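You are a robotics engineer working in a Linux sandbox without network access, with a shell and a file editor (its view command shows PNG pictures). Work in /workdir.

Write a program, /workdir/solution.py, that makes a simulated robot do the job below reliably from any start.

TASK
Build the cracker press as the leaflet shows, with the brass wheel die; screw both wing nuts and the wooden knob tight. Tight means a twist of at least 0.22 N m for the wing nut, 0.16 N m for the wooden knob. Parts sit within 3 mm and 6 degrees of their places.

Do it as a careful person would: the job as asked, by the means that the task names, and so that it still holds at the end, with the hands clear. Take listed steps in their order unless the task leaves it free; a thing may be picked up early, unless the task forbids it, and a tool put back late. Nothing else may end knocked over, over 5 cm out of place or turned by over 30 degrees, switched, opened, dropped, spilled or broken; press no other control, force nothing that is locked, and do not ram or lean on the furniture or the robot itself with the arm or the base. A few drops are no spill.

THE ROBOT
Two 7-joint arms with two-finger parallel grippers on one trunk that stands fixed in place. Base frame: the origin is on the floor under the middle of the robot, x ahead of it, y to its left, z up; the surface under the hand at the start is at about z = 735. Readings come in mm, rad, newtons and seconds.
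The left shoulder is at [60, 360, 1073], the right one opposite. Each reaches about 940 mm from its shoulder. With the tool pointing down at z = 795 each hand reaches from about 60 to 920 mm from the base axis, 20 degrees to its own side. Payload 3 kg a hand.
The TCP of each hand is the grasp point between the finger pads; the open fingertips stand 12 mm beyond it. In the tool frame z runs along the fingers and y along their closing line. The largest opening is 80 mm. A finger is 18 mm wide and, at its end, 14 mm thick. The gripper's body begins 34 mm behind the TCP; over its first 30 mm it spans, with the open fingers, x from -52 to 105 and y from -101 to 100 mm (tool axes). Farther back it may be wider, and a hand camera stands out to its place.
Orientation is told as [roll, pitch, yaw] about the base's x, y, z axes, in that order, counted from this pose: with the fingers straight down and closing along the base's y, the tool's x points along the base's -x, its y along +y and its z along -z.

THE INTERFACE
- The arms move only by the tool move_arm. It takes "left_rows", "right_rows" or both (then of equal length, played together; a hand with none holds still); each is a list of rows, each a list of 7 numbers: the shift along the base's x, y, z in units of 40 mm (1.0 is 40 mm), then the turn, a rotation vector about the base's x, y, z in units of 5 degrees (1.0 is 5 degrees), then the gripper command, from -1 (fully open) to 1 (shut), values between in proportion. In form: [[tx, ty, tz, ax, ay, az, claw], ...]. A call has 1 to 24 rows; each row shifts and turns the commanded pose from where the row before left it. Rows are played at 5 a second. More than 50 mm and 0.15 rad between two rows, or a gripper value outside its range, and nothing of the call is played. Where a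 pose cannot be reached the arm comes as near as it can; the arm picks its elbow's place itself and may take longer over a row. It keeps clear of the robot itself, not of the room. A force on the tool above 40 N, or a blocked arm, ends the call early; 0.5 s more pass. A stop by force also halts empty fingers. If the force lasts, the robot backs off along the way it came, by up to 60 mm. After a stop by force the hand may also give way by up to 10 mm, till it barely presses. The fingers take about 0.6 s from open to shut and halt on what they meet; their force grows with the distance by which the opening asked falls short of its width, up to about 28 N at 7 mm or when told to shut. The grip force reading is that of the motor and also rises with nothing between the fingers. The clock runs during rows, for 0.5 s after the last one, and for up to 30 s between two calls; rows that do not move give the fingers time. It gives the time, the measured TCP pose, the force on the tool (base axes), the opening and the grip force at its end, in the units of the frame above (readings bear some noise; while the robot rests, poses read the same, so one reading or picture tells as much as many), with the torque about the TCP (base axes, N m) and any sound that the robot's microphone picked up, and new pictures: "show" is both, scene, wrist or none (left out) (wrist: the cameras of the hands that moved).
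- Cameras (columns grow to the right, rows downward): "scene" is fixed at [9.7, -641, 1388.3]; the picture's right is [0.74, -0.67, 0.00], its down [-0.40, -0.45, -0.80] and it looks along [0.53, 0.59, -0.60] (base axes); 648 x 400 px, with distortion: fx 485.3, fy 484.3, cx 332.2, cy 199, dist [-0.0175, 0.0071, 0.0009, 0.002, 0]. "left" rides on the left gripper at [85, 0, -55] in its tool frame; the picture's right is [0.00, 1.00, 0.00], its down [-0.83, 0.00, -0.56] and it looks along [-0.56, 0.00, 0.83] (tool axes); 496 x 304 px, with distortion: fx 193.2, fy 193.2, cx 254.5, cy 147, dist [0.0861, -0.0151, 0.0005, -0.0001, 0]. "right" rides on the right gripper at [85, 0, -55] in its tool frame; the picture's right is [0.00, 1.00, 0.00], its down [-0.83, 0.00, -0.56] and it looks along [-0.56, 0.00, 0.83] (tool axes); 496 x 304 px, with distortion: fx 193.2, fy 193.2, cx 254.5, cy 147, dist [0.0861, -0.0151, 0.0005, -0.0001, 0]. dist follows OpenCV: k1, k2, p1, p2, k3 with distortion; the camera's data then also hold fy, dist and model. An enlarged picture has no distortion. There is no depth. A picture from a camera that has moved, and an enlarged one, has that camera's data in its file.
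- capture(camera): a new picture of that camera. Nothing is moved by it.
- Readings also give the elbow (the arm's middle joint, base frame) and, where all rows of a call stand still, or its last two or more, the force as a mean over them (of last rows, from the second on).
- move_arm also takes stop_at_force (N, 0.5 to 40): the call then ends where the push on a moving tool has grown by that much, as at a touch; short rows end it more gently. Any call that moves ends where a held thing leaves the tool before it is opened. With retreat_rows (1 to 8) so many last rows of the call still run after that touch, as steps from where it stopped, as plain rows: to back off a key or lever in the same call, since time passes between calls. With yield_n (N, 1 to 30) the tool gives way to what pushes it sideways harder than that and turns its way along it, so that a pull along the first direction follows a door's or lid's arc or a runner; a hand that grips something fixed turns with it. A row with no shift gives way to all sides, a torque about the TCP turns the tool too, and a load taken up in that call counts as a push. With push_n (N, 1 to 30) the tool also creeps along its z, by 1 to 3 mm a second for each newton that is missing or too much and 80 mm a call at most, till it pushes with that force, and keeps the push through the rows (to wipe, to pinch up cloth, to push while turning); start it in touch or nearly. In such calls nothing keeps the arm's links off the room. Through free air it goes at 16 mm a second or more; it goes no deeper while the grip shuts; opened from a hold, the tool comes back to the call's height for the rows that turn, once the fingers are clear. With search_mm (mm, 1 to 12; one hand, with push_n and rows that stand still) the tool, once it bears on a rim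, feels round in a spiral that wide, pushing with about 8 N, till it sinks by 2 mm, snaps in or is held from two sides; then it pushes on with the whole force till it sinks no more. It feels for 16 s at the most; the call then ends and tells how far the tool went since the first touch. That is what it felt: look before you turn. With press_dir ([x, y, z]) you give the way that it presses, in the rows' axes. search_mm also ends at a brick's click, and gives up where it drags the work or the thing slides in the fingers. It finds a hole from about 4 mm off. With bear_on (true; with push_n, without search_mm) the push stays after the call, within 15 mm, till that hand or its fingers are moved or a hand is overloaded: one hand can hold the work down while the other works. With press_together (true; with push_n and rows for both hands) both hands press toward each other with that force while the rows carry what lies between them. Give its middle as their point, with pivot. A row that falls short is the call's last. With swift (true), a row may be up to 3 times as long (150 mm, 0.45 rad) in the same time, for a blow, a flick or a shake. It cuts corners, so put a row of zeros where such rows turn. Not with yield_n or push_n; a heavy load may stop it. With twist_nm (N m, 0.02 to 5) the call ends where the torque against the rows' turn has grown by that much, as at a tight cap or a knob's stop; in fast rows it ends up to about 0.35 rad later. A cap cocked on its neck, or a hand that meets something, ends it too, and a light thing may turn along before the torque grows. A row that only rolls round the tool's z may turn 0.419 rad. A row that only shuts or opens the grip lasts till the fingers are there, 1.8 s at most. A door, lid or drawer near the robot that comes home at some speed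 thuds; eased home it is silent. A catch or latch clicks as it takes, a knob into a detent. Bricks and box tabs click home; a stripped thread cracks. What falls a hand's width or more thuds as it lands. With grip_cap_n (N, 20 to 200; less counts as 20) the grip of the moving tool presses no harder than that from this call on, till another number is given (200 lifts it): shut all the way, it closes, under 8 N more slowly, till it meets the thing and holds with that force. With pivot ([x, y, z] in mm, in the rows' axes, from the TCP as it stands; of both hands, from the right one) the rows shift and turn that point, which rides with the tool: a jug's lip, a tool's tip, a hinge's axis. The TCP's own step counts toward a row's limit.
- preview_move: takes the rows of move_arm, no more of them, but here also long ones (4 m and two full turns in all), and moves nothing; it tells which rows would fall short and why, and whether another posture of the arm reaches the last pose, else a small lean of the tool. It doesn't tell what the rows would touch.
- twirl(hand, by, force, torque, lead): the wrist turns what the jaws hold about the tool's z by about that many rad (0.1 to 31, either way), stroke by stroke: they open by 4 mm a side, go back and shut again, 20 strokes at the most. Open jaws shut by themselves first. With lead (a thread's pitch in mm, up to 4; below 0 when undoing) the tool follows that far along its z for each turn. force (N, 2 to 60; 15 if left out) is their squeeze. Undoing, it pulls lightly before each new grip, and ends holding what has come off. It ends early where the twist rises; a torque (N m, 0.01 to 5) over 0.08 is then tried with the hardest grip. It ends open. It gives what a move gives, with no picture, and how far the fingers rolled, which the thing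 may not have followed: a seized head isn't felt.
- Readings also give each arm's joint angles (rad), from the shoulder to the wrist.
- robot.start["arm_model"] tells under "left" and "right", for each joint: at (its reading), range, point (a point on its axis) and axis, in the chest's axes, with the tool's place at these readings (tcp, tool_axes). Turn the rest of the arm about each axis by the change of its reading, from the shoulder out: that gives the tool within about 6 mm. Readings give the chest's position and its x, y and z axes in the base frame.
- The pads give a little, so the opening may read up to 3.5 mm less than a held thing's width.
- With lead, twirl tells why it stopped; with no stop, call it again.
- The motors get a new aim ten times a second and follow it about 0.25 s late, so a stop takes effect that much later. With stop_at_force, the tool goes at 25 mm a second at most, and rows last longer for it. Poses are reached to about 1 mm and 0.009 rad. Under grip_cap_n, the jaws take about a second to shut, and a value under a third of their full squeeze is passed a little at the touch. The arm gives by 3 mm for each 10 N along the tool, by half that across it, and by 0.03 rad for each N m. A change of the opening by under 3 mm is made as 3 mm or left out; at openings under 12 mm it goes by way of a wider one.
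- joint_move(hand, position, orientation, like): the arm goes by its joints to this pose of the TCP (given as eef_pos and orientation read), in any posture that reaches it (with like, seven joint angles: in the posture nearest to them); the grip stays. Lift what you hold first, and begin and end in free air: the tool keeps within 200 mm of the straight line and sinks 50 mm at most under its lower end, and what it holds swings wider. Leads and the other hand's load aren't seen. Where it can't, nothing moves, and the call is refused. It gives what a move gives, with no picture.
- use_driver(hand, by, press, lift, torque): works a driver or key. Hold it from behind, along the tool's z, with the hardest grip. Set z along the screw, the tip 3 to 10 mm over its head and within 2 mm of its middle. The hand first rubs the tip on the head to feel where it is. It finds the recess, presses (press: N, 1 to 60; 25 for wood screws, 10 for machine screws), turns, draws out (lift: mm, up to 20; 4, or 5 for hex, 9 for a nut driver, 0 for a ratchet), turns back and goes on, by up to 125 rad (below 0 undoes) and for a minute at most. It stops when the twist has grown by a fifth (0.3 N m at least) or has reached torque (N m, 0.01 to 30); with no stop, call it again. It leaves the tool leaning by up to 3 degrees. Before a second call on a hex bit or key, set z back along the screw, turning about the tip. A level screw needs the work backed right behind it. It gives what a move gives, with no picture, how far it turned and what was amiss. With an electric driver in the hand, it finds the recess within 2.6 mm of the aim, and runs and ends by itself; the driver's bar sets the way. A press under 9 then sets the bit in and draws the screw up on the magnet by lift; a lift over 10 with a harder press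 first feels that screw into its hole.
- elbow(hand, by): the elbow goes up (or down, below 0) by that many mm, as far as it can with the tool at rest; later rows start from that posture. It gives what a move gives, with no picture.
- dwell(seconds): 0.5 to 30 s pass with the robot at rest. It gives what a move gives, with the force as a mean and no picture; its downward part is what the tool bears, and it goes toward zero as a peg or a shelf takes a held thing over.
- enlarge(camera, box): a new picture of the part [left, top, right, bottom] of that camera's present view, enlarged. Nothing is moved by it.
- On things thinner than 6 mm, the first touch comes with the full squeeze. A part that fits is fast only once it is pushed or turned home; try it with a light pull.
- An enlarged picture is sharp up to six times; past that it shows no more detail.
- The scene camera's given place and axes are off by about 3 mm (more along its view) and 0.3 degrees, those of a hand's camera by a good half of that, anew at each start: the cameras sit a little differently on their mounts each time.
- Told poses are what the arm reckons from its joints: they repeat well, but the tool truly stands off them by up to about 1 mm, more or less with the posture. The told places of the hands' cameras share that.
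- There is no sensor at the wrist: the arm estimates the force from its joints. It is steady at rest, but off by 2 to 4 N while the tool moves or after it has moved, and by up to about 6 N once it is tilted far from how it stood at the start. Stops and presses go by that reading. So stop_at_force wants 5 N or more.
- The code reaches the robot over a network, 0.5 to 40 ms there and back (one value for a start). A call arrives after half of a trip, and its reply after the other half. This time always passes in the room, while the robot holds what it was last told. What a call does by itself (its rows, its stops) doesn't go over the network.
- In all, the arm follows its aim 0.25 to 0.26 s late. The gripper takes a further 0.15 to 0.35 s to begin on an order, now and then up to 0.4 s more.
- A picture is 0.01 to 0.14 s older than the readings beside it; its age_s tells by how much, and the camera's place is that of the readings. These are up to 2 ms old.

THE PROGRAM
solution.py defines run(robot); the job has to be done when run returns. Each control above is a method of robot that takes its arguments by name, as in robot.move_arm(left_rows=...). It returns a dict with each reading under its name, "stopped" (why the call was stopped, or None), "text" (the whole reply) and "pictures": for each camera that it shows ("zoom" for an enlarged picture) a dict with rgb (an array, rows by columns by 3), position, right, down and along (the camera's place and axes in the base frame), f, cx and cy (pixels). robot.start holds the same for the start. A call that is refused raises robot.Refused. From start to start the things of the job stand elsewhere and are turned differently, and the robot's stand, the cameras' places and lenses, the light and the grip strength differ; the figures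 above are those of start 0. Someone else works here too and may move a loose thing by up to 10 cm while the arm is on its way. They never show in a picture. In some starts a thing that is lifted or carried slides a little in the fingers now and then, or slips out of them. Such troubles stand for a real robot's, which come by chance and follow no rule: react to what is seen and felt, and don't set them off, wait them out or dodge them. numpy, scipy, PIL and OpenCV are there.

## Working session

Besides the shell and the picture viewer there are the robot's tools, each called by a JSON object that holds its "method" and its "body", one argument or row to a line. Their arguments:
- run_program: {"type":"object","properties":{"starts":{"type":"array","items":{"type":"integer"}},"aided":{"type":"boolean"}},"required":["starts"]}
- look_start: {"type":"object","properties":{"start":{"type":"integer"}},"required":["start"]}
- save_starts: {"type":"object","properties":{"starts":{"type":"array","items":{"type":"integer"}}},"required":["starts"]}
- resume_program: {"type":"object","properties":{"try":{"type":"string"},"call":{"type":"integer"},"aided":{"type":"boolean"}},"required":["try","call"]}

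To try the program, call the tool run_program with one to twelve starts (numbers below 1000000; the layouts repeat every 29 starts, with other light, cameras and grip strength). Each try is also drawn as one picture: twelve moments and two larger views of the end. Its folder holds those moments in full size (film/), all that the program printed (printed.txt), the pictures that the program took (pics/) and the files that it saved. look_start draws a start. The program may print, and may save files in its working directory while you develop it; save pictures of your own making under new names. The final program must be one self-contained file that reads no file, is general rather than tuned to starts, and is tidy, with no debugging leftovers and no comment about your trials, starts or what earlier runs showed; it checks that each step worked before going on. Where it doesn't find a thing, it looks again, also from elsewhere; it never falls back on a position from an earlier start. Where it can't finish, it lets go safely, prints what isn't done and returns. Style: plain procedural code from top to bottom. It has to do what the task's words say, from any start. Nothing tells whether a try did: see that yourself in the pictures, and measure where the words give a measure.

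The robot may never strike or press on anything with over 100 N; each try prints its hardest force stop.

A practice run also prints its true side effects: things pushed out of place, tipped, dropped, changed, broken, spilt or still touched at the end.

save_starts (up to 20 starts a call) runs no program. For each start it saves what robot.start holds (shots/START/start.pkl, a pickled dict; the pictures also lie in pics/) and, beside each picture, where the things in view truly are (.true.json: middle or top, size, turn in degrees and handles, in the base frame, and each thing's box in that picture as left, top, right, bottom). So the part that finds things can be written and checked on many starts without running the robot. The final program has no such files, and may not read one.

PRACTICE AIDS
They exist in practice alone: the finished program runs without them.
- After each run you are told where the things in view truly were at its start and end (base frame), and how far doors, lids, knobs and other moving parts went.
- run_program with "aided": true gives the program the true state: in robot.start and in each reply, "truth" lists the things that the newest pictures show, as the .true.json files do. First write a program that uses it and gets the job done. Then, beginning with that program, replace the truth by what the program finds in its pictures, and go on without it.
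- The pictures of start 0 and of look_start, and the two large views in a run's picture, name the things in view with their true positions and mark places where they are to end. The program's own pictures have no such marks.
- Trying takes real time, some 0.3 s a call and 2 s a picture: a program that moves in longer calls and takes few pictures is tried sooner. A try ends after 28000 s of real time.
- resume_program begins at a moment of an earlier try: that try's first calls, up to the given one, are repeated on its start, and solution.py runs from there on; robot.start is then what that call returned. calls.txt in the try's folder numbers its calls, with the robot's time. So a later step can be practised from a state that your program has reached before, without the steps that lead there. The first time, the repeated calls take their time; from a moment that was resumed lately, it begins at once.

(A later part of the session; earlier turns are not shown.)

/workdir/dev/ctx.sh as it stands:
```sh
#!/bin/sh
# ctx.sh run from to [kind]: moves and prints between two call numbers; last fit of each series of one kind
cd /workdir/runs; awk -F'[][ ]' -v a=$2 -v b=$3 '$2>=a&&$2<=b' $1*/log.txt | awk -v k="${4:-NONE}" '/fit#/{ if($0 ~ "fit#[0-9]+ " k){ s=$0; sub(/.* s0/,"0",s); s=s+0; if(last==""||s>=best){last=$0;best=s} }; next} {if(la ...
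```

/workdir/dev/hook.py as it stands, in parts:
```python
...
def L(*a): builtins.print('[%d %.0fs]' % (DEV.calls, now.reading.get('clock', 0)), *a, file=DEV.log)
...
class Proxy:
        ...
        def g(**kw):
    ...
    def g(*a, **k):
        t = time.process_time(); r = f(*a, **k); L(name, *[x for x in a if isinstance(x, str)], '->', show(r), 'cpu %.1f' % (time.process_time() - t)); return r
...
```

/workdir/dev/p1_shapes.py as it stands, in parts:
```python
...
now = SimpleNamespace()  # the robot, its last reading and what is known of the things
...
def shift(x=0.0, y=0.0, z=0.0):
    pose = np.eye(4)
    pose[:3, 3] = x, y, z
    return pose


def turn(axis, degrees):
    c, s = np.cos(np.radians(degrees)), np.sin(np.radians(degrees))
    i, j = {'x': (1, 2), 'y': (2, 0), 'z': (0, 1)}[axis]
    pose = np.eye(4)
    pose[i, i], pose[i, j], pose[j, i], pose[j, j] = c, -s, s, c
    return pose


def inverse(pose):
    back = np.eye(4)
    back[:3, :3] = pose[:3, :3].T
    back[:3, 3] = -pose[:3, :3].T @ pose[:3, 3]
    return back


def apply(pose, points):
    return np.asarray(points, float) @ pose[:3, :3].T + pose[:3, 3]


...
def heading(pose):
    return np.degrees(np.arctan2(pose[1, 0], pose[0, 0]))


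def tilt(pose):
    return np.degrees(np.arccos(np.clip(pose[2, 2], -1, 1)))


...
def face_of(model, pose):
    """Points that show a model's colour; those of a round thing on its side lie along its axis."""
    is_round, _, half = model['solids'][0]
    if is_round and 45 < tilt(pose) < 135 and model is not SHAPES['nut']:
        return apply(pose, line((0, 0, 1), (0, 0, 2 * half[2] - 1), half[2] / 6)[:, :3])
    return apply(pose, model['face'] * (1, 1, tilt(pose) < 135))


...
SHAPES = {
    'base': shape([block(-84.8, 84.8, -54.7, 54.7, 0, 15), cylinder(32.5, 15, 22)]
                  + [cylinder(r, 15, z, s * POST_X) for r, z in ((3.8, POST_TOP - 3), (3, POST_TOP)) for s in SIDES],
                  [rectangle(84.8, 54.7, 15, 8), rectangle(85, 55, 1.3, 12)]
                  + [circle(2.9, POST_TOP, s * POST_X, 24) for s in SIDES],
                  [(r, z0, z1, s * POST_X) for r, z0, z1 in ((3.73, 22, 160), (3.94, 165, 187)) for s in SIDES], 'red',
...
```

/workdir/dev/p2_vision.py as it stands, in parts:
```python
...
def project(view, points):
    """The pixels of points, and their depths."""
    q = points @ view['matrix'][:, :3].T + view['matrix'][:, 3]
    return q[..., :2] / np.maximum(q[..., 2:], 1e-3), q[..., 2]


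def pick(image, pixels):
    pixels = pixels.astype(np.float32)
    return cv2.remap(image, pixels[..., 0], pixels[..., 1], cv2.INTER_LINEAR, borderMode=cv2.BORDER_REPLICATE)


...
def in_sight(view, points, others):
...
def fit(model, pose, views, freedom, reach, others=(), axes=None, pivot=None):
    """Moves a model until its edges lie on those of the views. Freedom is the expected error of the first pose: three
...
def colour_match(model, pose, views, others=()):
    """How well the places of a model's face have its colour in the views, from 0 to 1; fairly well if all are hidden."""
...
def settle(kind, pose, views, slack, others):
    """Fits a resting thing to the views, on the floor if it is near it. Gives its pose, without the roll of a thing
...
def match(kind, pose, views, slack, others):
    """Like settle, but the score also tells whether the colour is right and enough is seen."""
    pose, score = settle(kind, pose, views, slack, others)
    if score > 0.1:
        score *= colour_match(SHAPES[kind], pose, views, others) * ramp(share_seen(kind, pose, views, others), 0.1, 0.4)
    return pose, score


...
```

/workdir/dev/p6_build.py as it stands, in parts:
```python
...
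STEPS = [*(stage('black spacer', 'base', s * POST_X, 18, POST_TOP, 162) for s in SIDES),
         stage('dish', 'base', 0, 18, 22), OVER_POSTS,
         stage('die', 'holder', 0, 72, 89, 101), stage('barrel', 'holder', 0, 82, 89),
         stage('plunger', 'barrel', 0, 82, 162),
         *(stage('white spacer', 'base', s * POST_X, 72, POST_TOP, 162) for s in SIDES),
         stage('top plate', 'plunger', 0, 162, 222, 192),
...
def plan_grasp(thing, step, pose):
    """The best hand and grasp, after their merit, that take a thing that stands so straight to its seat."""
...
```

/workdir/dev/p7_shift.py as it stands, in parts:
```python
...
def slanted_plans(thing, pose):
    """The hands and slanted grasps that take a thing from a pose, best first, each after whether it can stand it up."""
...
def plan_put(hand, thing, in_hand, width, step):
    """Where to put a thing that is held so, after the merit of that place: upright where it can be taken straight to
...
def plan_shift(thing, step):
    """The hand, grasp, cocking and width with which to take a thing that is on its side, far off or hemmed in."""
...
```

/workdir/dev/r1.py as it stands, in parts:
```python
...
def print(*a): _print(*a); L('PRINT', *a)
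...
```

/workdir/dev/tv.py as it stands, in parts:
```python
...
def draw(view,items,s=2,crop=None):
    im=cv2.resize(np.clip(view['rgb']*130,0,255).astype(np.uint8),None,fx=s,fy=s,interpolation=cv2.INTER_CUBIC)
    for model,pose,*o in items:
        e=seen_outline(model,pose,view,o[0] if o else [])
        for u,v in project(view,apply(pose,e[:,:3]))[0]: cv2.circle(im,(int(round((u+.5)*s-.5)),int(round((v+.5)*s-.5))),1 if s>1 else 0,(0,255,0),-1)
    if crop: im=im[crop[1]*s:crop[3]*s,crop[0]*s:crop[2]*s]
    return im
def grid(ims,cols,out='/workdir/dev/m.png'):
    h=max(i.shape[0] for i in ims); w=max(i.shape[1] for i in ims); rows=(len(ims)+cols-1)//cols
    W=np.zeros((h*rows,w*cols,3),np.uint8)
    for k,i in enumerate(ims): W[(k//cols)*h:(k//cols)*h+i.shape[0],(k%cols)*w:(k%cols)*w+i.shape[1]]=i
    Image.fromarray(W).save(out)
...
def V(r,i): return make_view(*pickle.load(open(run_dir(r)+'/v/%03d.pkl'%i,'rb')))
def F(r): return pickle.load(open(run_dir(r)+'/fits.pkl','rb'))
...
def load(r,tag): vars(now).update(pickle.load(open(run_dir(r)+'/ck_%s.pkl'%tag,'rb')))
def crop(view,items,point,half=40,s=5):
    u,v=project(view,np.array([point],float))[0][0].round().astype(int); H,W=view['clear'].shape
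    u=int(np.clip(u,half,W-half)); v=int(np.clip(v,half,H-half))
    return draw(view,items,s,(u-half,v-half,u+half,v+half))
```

```bash
cd /workdir/dev && ./ctx.sh 029_start8 262 295 nut 170 | head -40; cat > t.py <<'E'
from tv import *
load('029_start8','fail')
for t in now.things:
    if not t['built']: print(t['kind'],t['pose'][:3,3],round(heading(t['pose'])),round(tilt(t['pose'])),t['lost'])
step=STEPS[10]
for t in now.things:
    if t['kind']=='nut':
        pl=slanted_plans(t,t['pose']); print(len(pl),sum(p[0] for p in pl), plan_grasp(t,step,t['pose'])[0])
        for p in pl[:3]: print(p[0],p[1],p[4],plan_put(p[1],t,inverse(p[2]),p[4],step)[0])
E
python t.py
```

```text
[262 379s]    mv r 14 (609.1 -232.2 776.5 y75.1 t0.2) w14.2 q7 -55   
[263 381s]    mv r 7 (608.8 -232.2 764.5 y75.1 t0.2) w14.2 q7 -55 {7.0}  
[264 382s]    mv r 1 (608.8 -232.4 763.5 y75.2 t0.2) w26.3 q7 -55   
[265 384s]    mv r 6 (608.9 -232.8 804.1 y75.1 t0.1) w26.3 q7 -56   
[265 384s] plan_put left -> ((5.8), '(585.4 -201.5 745.6 h90.0 t18.0)') cpu 0.2
[265 384s] plan_shift -> ('left', '(0.0 6.6 11.1 y90.0 t68.0)', 37) cpu 1.0
[266 389s]    mv r 17 (460.2 -430.0 1029.8 y-0.1 t0.3) w26.3 q7 -10   
[267 394s]    mv l 20 (611.5 -226.1 935.3 y-105.2 t20.3) w49.9 q7 -58   
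[268 394s] fit#263 nut [104] (609.5 -237.6 749.3 h166.6 t88.4) moved [0. 0. 0.] s0.65 err [-1.   0.6 -0.4] yaw 165 tilt 90
[269 397s]    mv l 10 (611.3 -226.0 795.6 y-105.0 t20.3) w49.9 q7 -61   
[270 397s] fit#296 nut [105] (610.7 -239.3 749.2 h167.5 t88.4) moved [ 0.  -0.1 -0. ] s0.85 err [ 0.  -1.1 -0.5] yaw 165 tilt 90
[271 399s]    mv l 3 (613.5 -228.8 775.8 y-103.0 t20.3) w49.9 q7 -59   
[272 400s]    mv l 4 (613.7 -228.7 756.8 y-103.0 t20.3) w49.9 q7 -60 {7.0}  
[273 402s]    mv l 1 (613.5 -228.7 756.5 y-103.0 t20.3) w35.1 q7 -60   
[274 404s]    mv l 4 (613.2 -228.4 786.6 y-103.0 t20.3) w35.1 q7 -59 {25}  
[275 404s] fit#301 nut [106] (611.0 -237.4 780.3 h166.7 t89.4) moved [ 1.4 -0.1 -1.6] s0.69 err [0.5 0.8 0.4] yaw 165 tilt 90
[275 404s] plan_put left -> ((5.8), '(585.4 -201.5 746.1 h90.0 t22.0)') cpu 0.4
[276 409s]    mv l 21 (583.0 -202.2 915.8 y180.0 t46.8) w35.1 q7 -74   
[277 412s]    mv l 14 (582.6 -201.8 768.8 y-179.9 t47.4) w35.1 q7 -61   
[278 414s]    mv l 7 (582.9 -202.1 756.1 y-179.8 t47.4) w35.1 q7 -61 {7.0}  
[279 415s]    mv l 1 (582.8 -202.0 756.1 y-179.9 t47.4) w47.2 q7 -61   
[280 417s]    mv l 6 (582.5 -201.8 795.6 y-179.8 t47.4) w47.2 q7 -63   
[281 422s]    mv l 24 (489.3 279.3 920.1 y-43.1 t10.9) w47.2 q7 -25   
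[282 424s]    mv l 7 (460.3 430.7 1030.7 y0.1 t0.3) w47.2 q7 -6   
[283 428s]    mv r 15 (585.0 -200.4 912.5 y89.8 t0.3) w30.2 q7 -69   
[284 428s] fit#306 nut [107] (584.7 -200.6 738.0 h110.2 t0.0) moved [ 1.1  0.5 -3. ] s0.64 err [ 0.7  0.4 -2.5] yaw 111 tilt 0
[285 430s]    mv r 9 (585.0 -202.1 799.2 y109.7 t0.2) w30.2 q7 -85   
[286 430s] fit#313 nut [107, 108] (584.6 -201.8 741.0 h109.7 t0.0) moved [-0.5  0.1 -0. ] s0.29 err [-17.4  67.2   0.5] yaw 119 tilt 0
[287 433s]    mv r 7 (584.2 -201.9 912.7 y109.7 t0.2) w30.2 q7 -89   
[288 433s] fit#329 nut [109] (584.7 -200.9 741.5 h146.5 t0.0) moved [ 0.4 -0.7  0.5] s0.04 err [-17.3  68.1   1. ] yaw 119 tilt 0
[288 433s] find nut (602.4 -270.4 741.0 h118.3 t0.0) s0.74
[288 433s] fit#331 nut [109] (574.6 -297.3 749.2 h-109.2 t89.9) moved [ 0.1 -0.1  0. ] s0.73 err [-0.3 -0.9 -0.7] yaw -109 tilt 90
[288 433s] PRINT nut: there is no way to take the nut
[289 435s]    mv r 1 (584.3 -201.9 912.7 y109.7 t0.2) w42.1 q7 -89   
[290 437s]    mv r 6 (584.3 -201.7 952.7 y109.7 t0.2) w42.1 q7 -90   
[290 437s] PRINT nut: there is no way to take the nut
[291 438s]    mv r 1 (584.4 -201.7 952.7 y109.7 t0.2) w54.2 q7 -90   
[292 439s]    mv r 6 (584.0 -201.8 992.6 y109.7 t0.1) w54.2 q7 -91   
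[292 439s] PRINT nut: there is no way to take the nut
[293 441s]    mv r 1 (584.0 -201.7 992.5 y109.7 t0.2) w66.2 q7 -91   
leaflet [919.89  64.   735.61] -6 0 False
left tray [710.23 272.43 734.93] -91 0 False
right tray [ 685.45 -251.47  734.92] -84 0 False
ring [ 626.39 -329.29  740.97] 0 0 False
knob [ 724.71 -352.95  740.92] 0 0 False
spare die [ 658.74 -175.77  746.76] 0 0 False
nut [ 602.35 -270.42  741.01] 118 0 False
nut [ 574.87 -297.9   749.3 ] -108 90 False
0 0 0
21 0 0
False right 13 6
False right 13 6
False right 13 6
```

```bash
cd /workdir/dev && ./ctx.sh 029_start11 296 306 nut 170 | head -30;  ./ctx.sh 029_start11 307 600 | grep -v " mv " | cut -c1-140 | head -50
```

```text
[296 455s] fit#310 nut [116] (549.2 -266.5 749.3 h20.9 t90.0) moved [ 0. -0.  0.] s0.67 err [-0.1  0.7  0.3] yaw 22 tilt 90
[297 457s]    mv r 9 (553.7 -283.8 795.5 y-69.3 t46.4) w50.0 q7 26   
[298 457s] fit#315 nut [117] (549.8 -267.1 748.2 h22.5 t90.1) moved [ 0.1 -0.1 -1.1] s0.83 err [ 0.8  0.2 -0.8] yaw 22 tilt 90
[299 459s]    mv r 3 (556.2 -283.2 775.5 y-68.5 t46.0) w50.0 q7 25   
[300 460s]    mv r 4 (556.7 -283.2 756.3 y-68.6 t46.0) w50.0 q7 23 {7.0}  
[301 462s]    mv r 1 (556.6 -283.3 756.0 y-68.5 t46.3) w35.7 q7 23   
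[302 463s]    mv r 4 (556.0 -283.2 786.9 y-68.5 t46.2) w35.7 q7 25 {25}  
[303 463s] fit#317 nut [118] (549.9 -267.1 778.6 h22.2 t89.9) moved [-1.4  0.2  0.8] s0.85 err [ 0.9  0.2 -1.4] yaw 23 tilt 90
[303 463s] plan_put right -> ((6.0), '(552.1 -131.1 737.0 h105.0 t14.0)') cpu 0.3
[304 465s]    mv r 23 (556.7 -283.3 864.6 y-68.3 t46.0) w15.6 q7 31  STOP the held thing left the tool; the commanded pose is now the measured o 
[304 465s] PRINT nut: the nut slipped out of the fingers
[305 466s]    mv r 1 (556.6 -283.1 864.3 y-68.2 t46.1) w27.6 q7 31   
[306 468s]    mv r 6 (556.7 -283.4 903.9 y-68.3 t46.1) w27.6 q7 35   
[312 476s] find nut (545.0 -272.8 741.0 h30.7 t0.0) s0.15
[312 476s] find_anyhow -> ('(545.0 -272.8 741.0 h30.7 t0.0)', (0.1468042530269709)) cpu 4.2
[328 499s] find nut (543.4 -273.0 741.0 h29.1 t0.0) s0.18
[328 499s] find_anyhow -> ('(543.4 -273.0 741.0 h29.1 t0.0)', (0.1758100819080305)) cpu 12.8
[328 499s] plan_put right -> ((5.8), '(727.1 -331.1 744.0 h15.0 t14.0)') cpu 0.2
[328 499s] plan_shift -> ('right', '(0.0 7.3 12.6 y90.0 t64.0)', 37) cpu 0.8
[338 528s] plan_put right -> ((5.8), '(727.1 -331.1 745.0 h15.0 t14.0)') cpu 0.2
[423 674s] 
[424 675s] 
[427 677s] look_at_seat -> ('(627.9 -26.7 908.8 h-56.1 t0.0)', (0.61)) cpu 0.2
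[427 677s] ==== checkpoint 10 real 1205
[427 677s] PRINT nut: no nut is to be found
[435 692s] find nut (541.4 -263.7 749.2 h17.9 t89.8) s0.16
[435 692s] find_anyhow -> ('(541.4 -263.7 749.2 h17.9 t89.8)', (0.16038599493539896)) cpu 2.7
[451 712s] find nut (541.5 -273.0 741.0 h21.9 t0.0) s0.19
[451 712s] find_anyhow -> ('(541.5 -273.0 741.0 h21.9 t0.0)', (0.19358238368920908)) cpu 14.2
[451 712s] PRINT nut: no nut is to be found
[458 738s] find nut (543.5 -264.1 749.2 h3.5 t89.9) s0.14
[458 738s] find_anyhow -> ('(543.5 -264.1 749.2 h3.5 t89.9)', (0.13628916585663572)) cpu 3.3
[474 759s] find nut (542.8 -273.0 741.0 h24.5 t0.0) s0.18
[474 759s] find_anyhow -> ('(542.8 -273.0 741.0 h24.5 t0.0)', (0.18468060961099206)) cpu 14.6
[474 759s] PRINT nut: no nut is to be found
[481 785s] find nut (544.6 -272.9 741.0 h29.7 t0.0) s0.17
[481 785s] find_anyhow -> ('(544.6 -272.9 741.0 h29.7 t0.0)', (0.1708534119602919)) cpu 3.0
[497 806s] find nut (542.6 -273.2 741.0 h26.6 t0.0) s0.20
[497 806s] find_anyhow -> ('(542.6 -273.2 741.0 h26.6 t0.0)', (0.19646793766478965)) cpu 11.7
[497 806s] PRINT nut: no nut is to be found
[504 829s] find nut (544.8 -272.9 741.0 h28.6 t0.0) s0.18
[504 829s] find_anyhow -> ('(544.8 -272.9 741.0 h28.6 t0.0)', (0.18166756268565382)) cpu 2.9
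[520 849s] find nut (543.5 -272.9 741.0 h28.4 t0.0) s0.20
[520 849s] find_anyhow -> ('(543.5 -272.9 741.0 h28.4 t0.0)', (0.1959911225374047)) cpu 14.1
[520 849s] PRINT nut: no nut is to be found
[527 875s] find nut (544.6 -272.9 741.0 h26.2 t0.0) s0.16
[527 875s] find_anyhow -> ('(544.6 -272.9 741.0 h26.2 t0.0)', (0.15829483938779135)) cpu 3.3
[543 898s] find nut (541.9 -273.1 741.0 h23.9 t0.0) s0.19
[543 898s] find_anyhow -> ('(541.9 -273.1 741.0 h23.9 t0.0)', (0.18521025613700332)) cpu 14.3
[543 898s] PRINT nut: no nut is to be found
[550 923s] find nut (545.9 -272.2 741.0 h17.2 t0.0) s0.16
[550 923s] find_anyhow -> ('(545.9 -272.2 741.0 h17.2 t0.0)', (0.1645389961535133)) cpu 3.1
[566 944s] find nut (540.8 -273.0 741.0 h21.4 t0.0) s0.17
[566 944s] find_anyhow -> ('(540.8 -273.0 741.0 h21.4 t0.0)', (0.16800332738700846)) cpu 13.6
[566 944s] PRINT nut: no nut is to be found
[573 969s] find nut (543.7 -272.6 741.0 h22.7 t0.0) s0.22
[573 969s] find_anyhow -> ('(543.7 -272.6 741.0 h22.7 t0.0)', (0.22264569315959928)) cpu 2.7
[589 990s] find nut (543.0 -272.7 741.0 h22.4 t0.0) s0.22
[589 990s] find_anyhow -> ('(543.0 -272.7 741.0 h22.4 t0.0)', (0.22206568753232983)) cpu 10.5
```

```bash
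cd /workdir/dev && ./ctx.sh 029_start11 589 606 nut 170 | head -24; grep -o "fit#[0-9]* nut \[[0-9, ]*\]" ../runs/029_start11/log.txt | awk '{$1="";print}' | uniq | sed -n '/118/,$p' | head -4; cat > t.py <<'E'
from tv import *
r='029_start11'
grid([crop(V(r,i),[],(545,-270,750),28,6) for i in (119,120,121)],3)
E
python t.py
```

```text
[589 990s] find nut (543.0 -272.7 741.0 h22.4 t0.0) s0.22
[589 990s] fit#704 nut [208, 209, 210, 211, 212, 213, 214, 215, 216, 217, 218] (734.3 14.5 911.2 h111.9 t0.0) moved [ 1.3 -2.  -3.8] s0.31 err [106.3  42.5   1.7] yaw 124
[589 990s] find_anyhow -> ('(543.0 -272.7 741.0 h22.4 t0.0)', (0.22206568753232983)) cpu 10.5
[590 1003s]    mv l 11 (459.9 430.1 1029.9 y-0.0 t0.2) w79.6 q7 -19   
[591 1006s]    mv r 10 (543.1 -272.4 912.7 y22.6 t0.3) w29.8 q7 -12   
[592 1006s] fit#716 nut [219] (543.2 -273.1 741.0 h22.4 t0.0) moved [0.2 0.  0. ] s0.57 err [ 0.2 -0.1  0.5] yaw -157 tilt 0
[593 1008s]    mv r 9 (543.3 -272.9 799.5 y22.5 t0.1) w29.8 q7 -15   
[594 1008s] fit#730 nut [220] (543.4 -273.1 741.0 h22.6 t0.0) moved [-0.1  0.  -0. ] s0.74 err [ 0.4 -0.1  0.5] yaw -157 tilt 0
[595 1010s]    mv r 3 (543.1 -272.7 780.4 y22.5 t0.1) w29.8 q7 -15   
[596 1011s]    mv r 5 (543.5 -272.7 758.6 y22.5 t0.1) w29.8 q7 -15 {7.0}  
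[597 1012s]    mv r 1 (543.5 -272.7 758.5 y22.5 t0.1) w16.0 q7 -15   
[598 1014s]    mv r 4 (542.7 -272.6 788.3 y22.5 t0.1) w16.0 q7 -15 {25}  
[599 1018s]    mv r 18 (733.9 47.4 989.8 y88.7 t0.2) w15.6 q7 -55   
[602 1022s]    mv r 13 (698.3 21.5 991.1 y163.8 t0.4) w15.6 q7 -125   
[605 1022s] fit#733 nut [223, 225] (697.3 21.9 972.8 h170.0 t0.8) moved [-1.3  0.   0.9] s0.64 err [-0.9  0.9 -0.7] yaw -10 tilt 0
[606 1025s]    mv r 7 (732.3 12.1 955.8 y158.2 t0.2) w15.6 q7 -122   
 nut [118]
 nut [119, 120, 121]
 nut [119, 120, 121, 122, 123, 124, 125, 126, 127, 128, 129]
 nut [130]
```

View /workdir/dev/m.png

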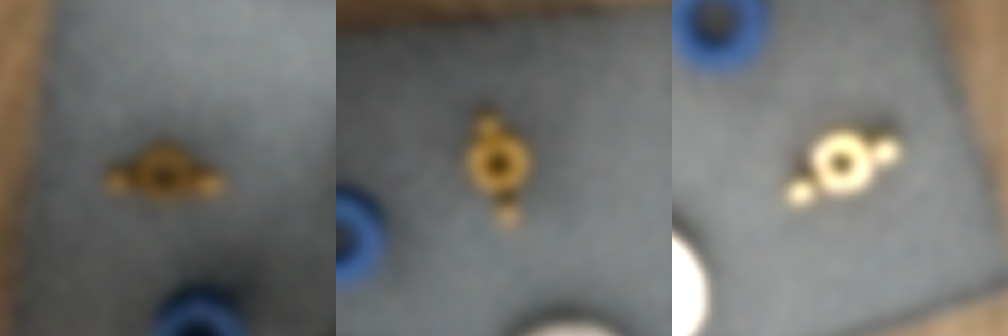

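```bash
cd /workdir/dev && cat > t.py <<'E'
from tv import *
r='029_start11'; load(r,'10')
pose=shift(543.3,-273,741)@turn('z',22.5); m=SHAPES['nut']
for i in range(119,130):
    v=V(r,i); pts=face_of(m,pose); seen=in_sight(v,pts,[])
    if seen.any():
        rgb=pick(v['rgb'],project(v,pts[seen])[0][None])[0]; l=np.log(rgb+.04)
        print(i,'col %.2f'%colour_match(m,pose,[v]),'edge %.2f'%fit(m,pose,[v],[.5,.5,.1,0,0,1],1)[1],'warm %.2f yel %.2f br %.2f'%(np.median(l[:,0]-l[:,2]),np.median(2*l[:,1]-l[:,0]-l[:,2]),rgb.mean()),'dist %d'%np.linalg.norm(v['eye']-pose[:3,3]))
print(now.wood)
vs=[V(r,i) for i in (119,120,121)]; print(settle('nut',pose,vs,6,[])[1],colour_match(m,pose,vs))
E
python t.py
```

```text
119 col 0.48 edge 0.27 warm 0.78 yel 0.25 br 0.60 dist 374
120 col 0.77 edge 0.43 warm 0.79 yel 0.32 br 0.82 dist 370
121 col 0.02 edge 0.49 warm 0.34 yel 0.14 br 1.62 dist 371
123 col 0.57 edge 0.31 warm 0.69 yel 0.26 br 0.69 dist 417
124 col 1.00 edge 0.59 warm 1.12 yel 0.62 br 0.53 dist 589
125 col 0.79 edge 0.30 warm 0.95 yel 0.34 br 0.34 dist 400
127 col 0.16 edge 0.52 warm 0.37 yel 0.19 br 1.29 dist 393
{'left': array([128., 109.,  86.]), 'right': array([112.,  97.,  83.])}
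0.39791237667704094 0.42264187
```

```bash
cd /workdir/dev && cat > t.py <<'E'
from tv import *
import re
for d in sorted(glob.glob('/workdir/runs/02[89]_*')+glob.glob('/workdir/runs/03*_*')):
    f=pickle.load(open(d+'/fits.pkl','rb')); L=open(d+'/log.txt').read().split('\n')
    for n,l in enumerate(L):
        m=re.match(r'\[(\d+) .*plan_shift.*, 37\)',l)
        if not m: continue
        ev=[x for x in L[n+1:n+200] if ' mv ' in x or 'PRINT' in x or 'plan_shift' in x]
        k=next((i for i,x in enumerate(ev) if "{'stop_at_force': 7.0}" in x),None)
        if k is None or any('plan_shift' in x for x in ev[:k]): continue
        call=int(re.match(r'\[(\d+)',ev[k])[1]); g=re.search(r'\((\S+) (\S+) (\S+) y(\S+) t(\S+)\) w(\S+)',ev[k+1]).groups()
        fs=[x for x in f if x['kind']=='nut' and call-5<x['call']<call and len(x['views'])==1]; b=max(fs,key=lambda x:x['score']); p=b['out']
        roll=np.degrees(np.arcsin(p[2,0])); tips=apply(p,[(18.8,0,14),(-18.8,0,14)])
        hs=[x for x in f if x['kind']=='nut' and x['call']==call+3]; ih=''
        if hs:
            h=max(hs,key=lambda x:x['score']); q=inverse(h['axes'])@h['out']; ih='inhand roll %.0f tips %s s%.2f'%(np.degrees(np.arccos(abs(q[1,0]))),apply(q,[(18.8,0,14),(-18.8,0,14)])[:,[0,2]].round(1).tolist(),h['score'])
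        res=[x for x in ev[k:k+7] if 'PRINT' in x]
        print(d[-11:],call,'lean',g[4],'w',g[5],'roll %.0f'%roll,ih,'FAIL '+res[0].split('nut')[-1] if res else '')
E
python t.py
```

```text
028_start12 412 lean 20.3 w 35.2 roll -14 inhand roll 17 tips [[6.1, 10.9], [2.6, 0.4]] s0.85 
028_start12 510 lean 18.1 w 35.6 roll -14 inhand roll 17 tips [[5.9, 10.9], [3.1, 0.3]] s0.80 
/028_start4 292 lean 27.9 w 35.3 roll -21 inhand roll 19 tips [[8.3, 9.5], [2.5, -1.3]] s0.90 
/028_start4 404 lean 20.9 w 36.0 roll -15 inhand roll 17 tips [[6.2, 10.9], [2.5, 0.8]] s0.80 
/028_start5 256 lean 22.3 w 35.3 roll 20  FAIL  slipped out of the fingers
/028_start5 272 lean 26.0 w 35.7 roll 20 inhand roll 18 tips [[1.1, 1.2], [6.2, 11.6]] s0.85 
/028_start5 370 lean 18.0 w 36.7 roll -7 inhand roll 1 tips [[7.4, 3.8], [7.1, 3.6]] s0.66 
/028_start6 273 lean 25.5 w 35.7 roll 15 inhand roll 0 tips [[5.2, 4.9], [5.2, 4.9]] s0.67 
/028_start6 386 lean 22.0 w 35.7 roll -15 inhand roll 1 tips [[5.3, 4.2], [5.6, 4.4]] s0.68 
029_start10 356 lean 22.1 w 35.6 roll 20 inhand roll 19 tips [[2.3, -0.2], [6.8, 10.9]] s0.79 
029_start11 300 lean 46.3 w 35.7 roll -6 inhand roll 1 tips [[-3.6, 8.2], [-3.9, 7.9]] s0.85 FAIL  slipped out of the fingers
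029_start11 335 lean 26.9 w 35.0 roll -15 inhand roll 0 tips [[4.2, 4.4], [4.2, 4.4]] s0.66 
029_start13 273 lean 28.0 w 37.0 roll 0 inhand roll 0 tips [[4.9, 4.9], [4.8, 4.8]] s0.92 
029_start13 371 lean 46.0 w 36.3 roll -3 inhand roll 0 tips [[-4.4, 10.0], [-4.5, 9.9]] s0.85 
029_start14 395 lean 22.0 w 36.5 roll -1 inhand roll 1 tips [[4.9, 5.6], [4.6, 5.4]] s0.87 
/029_start2 436 lean 21.5 w 34.8 roll -17 inhand roll 18 tips [[8.5, 9.1], [4.0, -1.9]] s0.81 
/029_start7 328 lean 21.9 w 35.2 roll -20 inhand roll 19 tips [[7.2, 11.1], [2.7, 0.1]] s0.82 
/029_start7 360 lean 26.3 w 36.6 roll 1 inhand roll 1 tips [[5.1, 3.9], [5.4, 4.5]] s0.92 
/029_start7 460 lean 26.3 w 35.2 roll -20 inhand roll 0 tips [[4.7, 4.3], [4.8, 4.4]] s0.68 
/029_start8 272 lean 20.3 w 35.1 roll 20 inhand roll 0 tips [[6.7, 4.1], [6.5, 4.2]] s0.69 
```

```bash
cd /workdir/dev && for s in "9 plunger" "14 barrel" "2 nut"; do set -- $s; n=$(grep "PRINT $2\|PRINT ring" ../runs/029_start$1/log.txt | head -1 | sed 's/^\[\([0-9]*\).*/\1/'); echo "== $s $n"; ./ctx.sh 029_start$1 $((n-5)) $((n+11)) $2 140 | grep -v "mv . 1 " | head -19; done
```

```text
== 9 plunger 435
[432 660s]    mv r 12 (478.8 101.6 996.4 y89.6 t0.3) w28.4 q7 -37   
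[435 660s] fit#321 plunger [121, 122, 123, 124] (475.6 64.5 816.7 h114.6 t0.0) moved [-0.1  2.2 -0.3] s0.27 err [ 0.6 -7.5 -0.3] yaw -156 ti
[435 660s] PRINT ring: the plunger is not to be seen
[436 664s]    mv r 12 (447.5 73.2 997.2 y163.9 t0.3) w28.4 q7 -111   
[439 668s]    mv r 12 (479.7 96.3 996.7 y89.5 t0.3) w28.4 q7 -37   
[441 671s]    mv r 12 (442.9 81.9 997.2 y163.9 t0.1) w28.4 q7 -109   
[444 674s]    mv r 12 (476.2 105.8 997.4 y89.2 t0.1) w28.4 q7 -36   
== 14 barrel 182
[177 278s]    mv r 2 (658.2 -24.3 906.2 y36.3 t0.3) w47.4 q7 -8   
[178 279s]    mv r 2 (659.2 -23.7 906.2 y36.3 t0.3) w47.4 q7 -7   
[179 281s]    mv r 7 (659.5 -23.6 893.1 y36.3 t0.3) w47.4 q7 -7 {12}  
[181 283s]    mv r 5 (658.8 -23.8 943.2 y36.3 t0.3) w59.5 q7 -7   
[182 283s] fit#172 barrel [74] (660.2 -23.0 816.1 h-28.5 t0.0) moved [ 0.1 -0.5 -0.9] s0.72 err [-0.8  0.  -0.9] yaw -166 tilt 0
[182 283s] look_at_seat -> ('(660.2 -23.0 816.1 h-28.5 t0.0)', (0.11)) cpu 0.0
[182 283s] PRINT barrel: the barrel is not on its seat
[184 286s]    mv r 6 (658.5 -23.9 982.3 y36.8 t0.3) w71.4 q7 -8   
[185 290s]    mv r 14 (632.8 6.1 1020.0 y-45.7 t15.0) w80.0 q7 66   
[187 293s]    mv r 13 (626.0 -41.8 1020.2 y29.4 t15.2) w80.0 q7 -1   
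[189 296s]    mv r 12 (670.1 -60.8 1020.8 y104.1 t15.0) w80.0 q7 -67   
[190 296s] find barrel (561.8 -375.9 759.1 h-153.9 t90.0) s0.21
[190 296s] fit#173 barrel [75, 76, 77] (660.2 -23.4 814.9 h171.5 t0.0) moved [-0.2  0.9 -2.1] s0.49 err [-0.8 -0.4 -2.1] yaw -166 tilt 0
[190 296s] find_anyhow -> ('(660.2 -23.4 814.9 h171.5 t0.0)', (0.235380534624338)) cpu 2.8
[191 301s]    mv l 6 (429.8 299.0 1039.9 y-0.1 t11.9) w80.0 q7 10   
[193 305s]    mv r 16 (430.6 -300.4 1039.5 y-0.3 t12.1) w80.0 q7 10   
== 2 nut 421
[416 647s]    mv r 9 (580.8 -197.4 789.6 y153.4 t18.5) w50.4 q7 -136   
[417 647s] fit#361 nut [127, 128] (570.9 -193.0 743.3 h63.7 t90.3) moved [0.3 0.5 0. ] s0.34 err [-91.7 -26.6  -0.7] yaw 57 tilt 90
[417 647s] plan_put right -> ((6.0), '(578.8 -198.4 740.1 h-105.0 t22.0)') cpu 0.3
[417 647s] plan_shift -> ('right', '(-0.0 6.7 10.4 y90.0 t72.0)', 37) cpu 1.3
[418 651s]    mv r 8 (580.4 -197.4 915.3 y153.4 t18.4) w50.4 q7 -138   
[419 651s] fit#372 nut [129] (572.3 -192.5 742.7 h66.3 t90.4) moved [ 1.  -1.  -0.6] s0.06 err [-119.1 -133.7 -177.3] yaw -58 tilt 0
[419 651s] find nut None s0.00
[420 654s]    mv r 9 (580.1 -197.5 789.5 y153.4 t18.5) w50.4 q7 -135   
[421 654s] fit#377 nut [129, 130] (572.3 -192.5 742.2 h64.6 t90.4) moved [ 1.  -1.  -1.2] s0.03 err [-119.3 -134.  -177.8] yaw -58 tilt 0
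[421 654s] PRINT nut: the nut is not where it was
[423 657s]    mv r 6 (580.5 -196.9 829.1 y153.4 t18.4) w62.4 q7 -136   
[424 662s]    mv r 24 (558.4 -171.4 913.5 y8.0 t4.5) w80.1 q7 15   
[425 665s]    mv r 10 (549.0 -159.4 1020.1 y-56.9 t15.1) w80.1 q7 66   
[427 668s]    mv r 12 (532.6 -205.7 1019.8 y18.2 t15.2) w80.1 q7 0   
[429 671s]    mv r 12 (573.1 -232.5 1020.1 y93.1 t14.8) w80.1 q7 -65   
[430 671s] find nut (663.3 -165.5 743.2 h55.5 t89.4) s0.45
[430 671s] fit#387 nut [131, 132, 133] (588.7 -40.6 911.6 h-98.6 t0.0) moved [ 2.5 -1.7  2.6] s0.26 err [-112.3   22.4    2.1] yaw -58 tilt 
[430 671s] find_anyhow -> ('(663.3 -165.5 743.2 h55.5 t89.4)', (0.45229040385980696)) cpu 2.7
[430 671s] plan_put right -> ((6.0), '(578.8 -198.4 739.6 h-105.0 t18.0)') cpu 2.7
```

```bash
cd /workdir/dev && awk -F'[][ ]' '$2>=428&&$2<=450' ../runs/029_start9/log.txt | grep "fit#.* \(top plate\|plunger\)\|find\| mv " | sed 's/F \[.*//' | cut -c1-150 | awk '/fit#/{k=$4 $6 $7 $8; s=$0; sub(/.* s0/,"0",s); s+=0; if(k==p){if(s>b){b=s;last=$0}; next} if(last)print last; last=$0;b=s; p=k; next} {if(last)print last; last=""; p=""; print}' | head -24; cat > t.py <<'E'
from tv import *
r='029_start14'; f=F(r)[172]; v=V(r,74); m=SHAPES['barrel']; pts=face_of(m,f['out']); seen=in_sight(v,pts,f['others'])
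rgb=pick(v['rgb'],project(v,pts[seen])[0][None])[0]; l=np.log(rgb+.04); print((l[:,0]-l[:,2]),(2*l[:,1]-l[:,0]-l[:,2]),rgb.mean(1))
r2='029_start9'
grid([draw(v,[(m,f['out'],f['others'])],1),draw(V(r2,121),[],1),draw(V(r2,123),[],1)],3)
E
python t.py
```

```text
[428 652s]    mv r 4 (426.7 -338.7 790.6 y50.0 t0.2) w28.4 
[429 657s]    mv r 23 (444.5 76.0 996.8 y164.0 t0.2) w28.4 
[430 657s] fit#301 top plate [121] (479.3 64.0 896.4 h114.4 t4.5) moved [-2.7  0.9 -0.6] s0.68 err [ 3.6 -7.7 -0.6] yaw -66 tilt 0
[432 660s]    mv r 12 (478.8 101.6 996.4 y89.6 t0.3) w28.4 
[433 660s] fit#302 top plate [121, 122, 123] (478.9 64.1 896.1 h114.1 t1.9) moved [ 0.3  0.3 -0.9] s0.67 err [ 2.7 -7.9 -0.9] yaw -66 tilt 0
[435 660s] fit#321 plunger [121, 122, 123, 124] (475.6 64.5 816.7 h114.6 t0.0) moved [-0.1  2.2 -0.3] s0.27 err [ 0.6 -7.5 -0.3] yaw -156 tilt 0
[436 664s]    mv r 12 (447.5 73.2 997.2 y163.9 t0.3) w28.4 
[437 664s] fit#323 top plate [126] (478.1 63.2 893.1 h112.8 t5.2) moved [-0.3  1.4 -3.9] s0.68 err [ 2.6 -8.9 -4. ] yaw -66 tilt 0
[439 668s]    mv r 12 (479.7 96.3 996.7 y89.5 t0.3) w28.4 
[440 668s] fit#325 top plate [126, 127, 128] (475.3 72.2 896.2 h114.1 t1.6) moved [ 1.4 -1.  -0.8] s0.66 err [-0.8  0.1 -0.8] yaw -66 tilt 0
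[441 671s]    mv r 12 (442.9 81.9 997.2 y163.9 t0.1) w28.4 
[442 671s] fit#329 top plate [129] (475.6 72.0 896.2 h113.5 t1.2) moved [-0.3 -0.2 -0.8] s0.77 err [-0.3 -0.1 -0.8] yaw -66 tilt 0
[444 674s]    mv r 12 (476.2 105.8 997.4 y89.2 t0.1) w28.4 
[445 674s] fit#330 top plate [129, 130, 131] (475.4 71.9 896.3 h114.2 t1.8) moved [-0.3  0.  -0.7] s0.72 err [-0.7 -0.2 -0.7] yaw -66 tilt 0
[447 674s] fit#346 plunger [129, 130, 131, 132] (474.0 72.4 815.9 h114.3 t0.2) moved [-1.3  0.2 -1.1] s0.62 err [-0.8  0.4 -1.1] yaw -156 tilt 0
[448 676s]    mv r 5 (474.6 70.4 988.8 y88.7 t0.1) w28.4 
[449 676s] fit#347 plunger [129, 130, 131, 132, 134] (474.1 72.3 816.6 h112.8 t0.1) moved [-0.3 -0.1 -0.4] s0.66 err [-0.8  0.3 -0.4] yaw -156 tilt 0
[450 678s]    mv r 2 (474.3 70.8 983.1 y88.7 t0.1) w28.4 
[0.35 0.4  0.42 0.46 0.44 0.24 0.3  0.3  0.47 0.42 0.43 0.38 0.4  0.4  0.36 0.36] [-0.01  0.05  0.04  0.03  0.05 -0.02  0.02  0.01  0.04  0.01  0.05  0.    0.01  0.01  0.03 -0.  ] [0.8  0.78 0.84 0.84 0.86 0.78 0.77 0.79 0.51 0.49 0.44 0.5  0.54 0.61 0.7  0.74]
```

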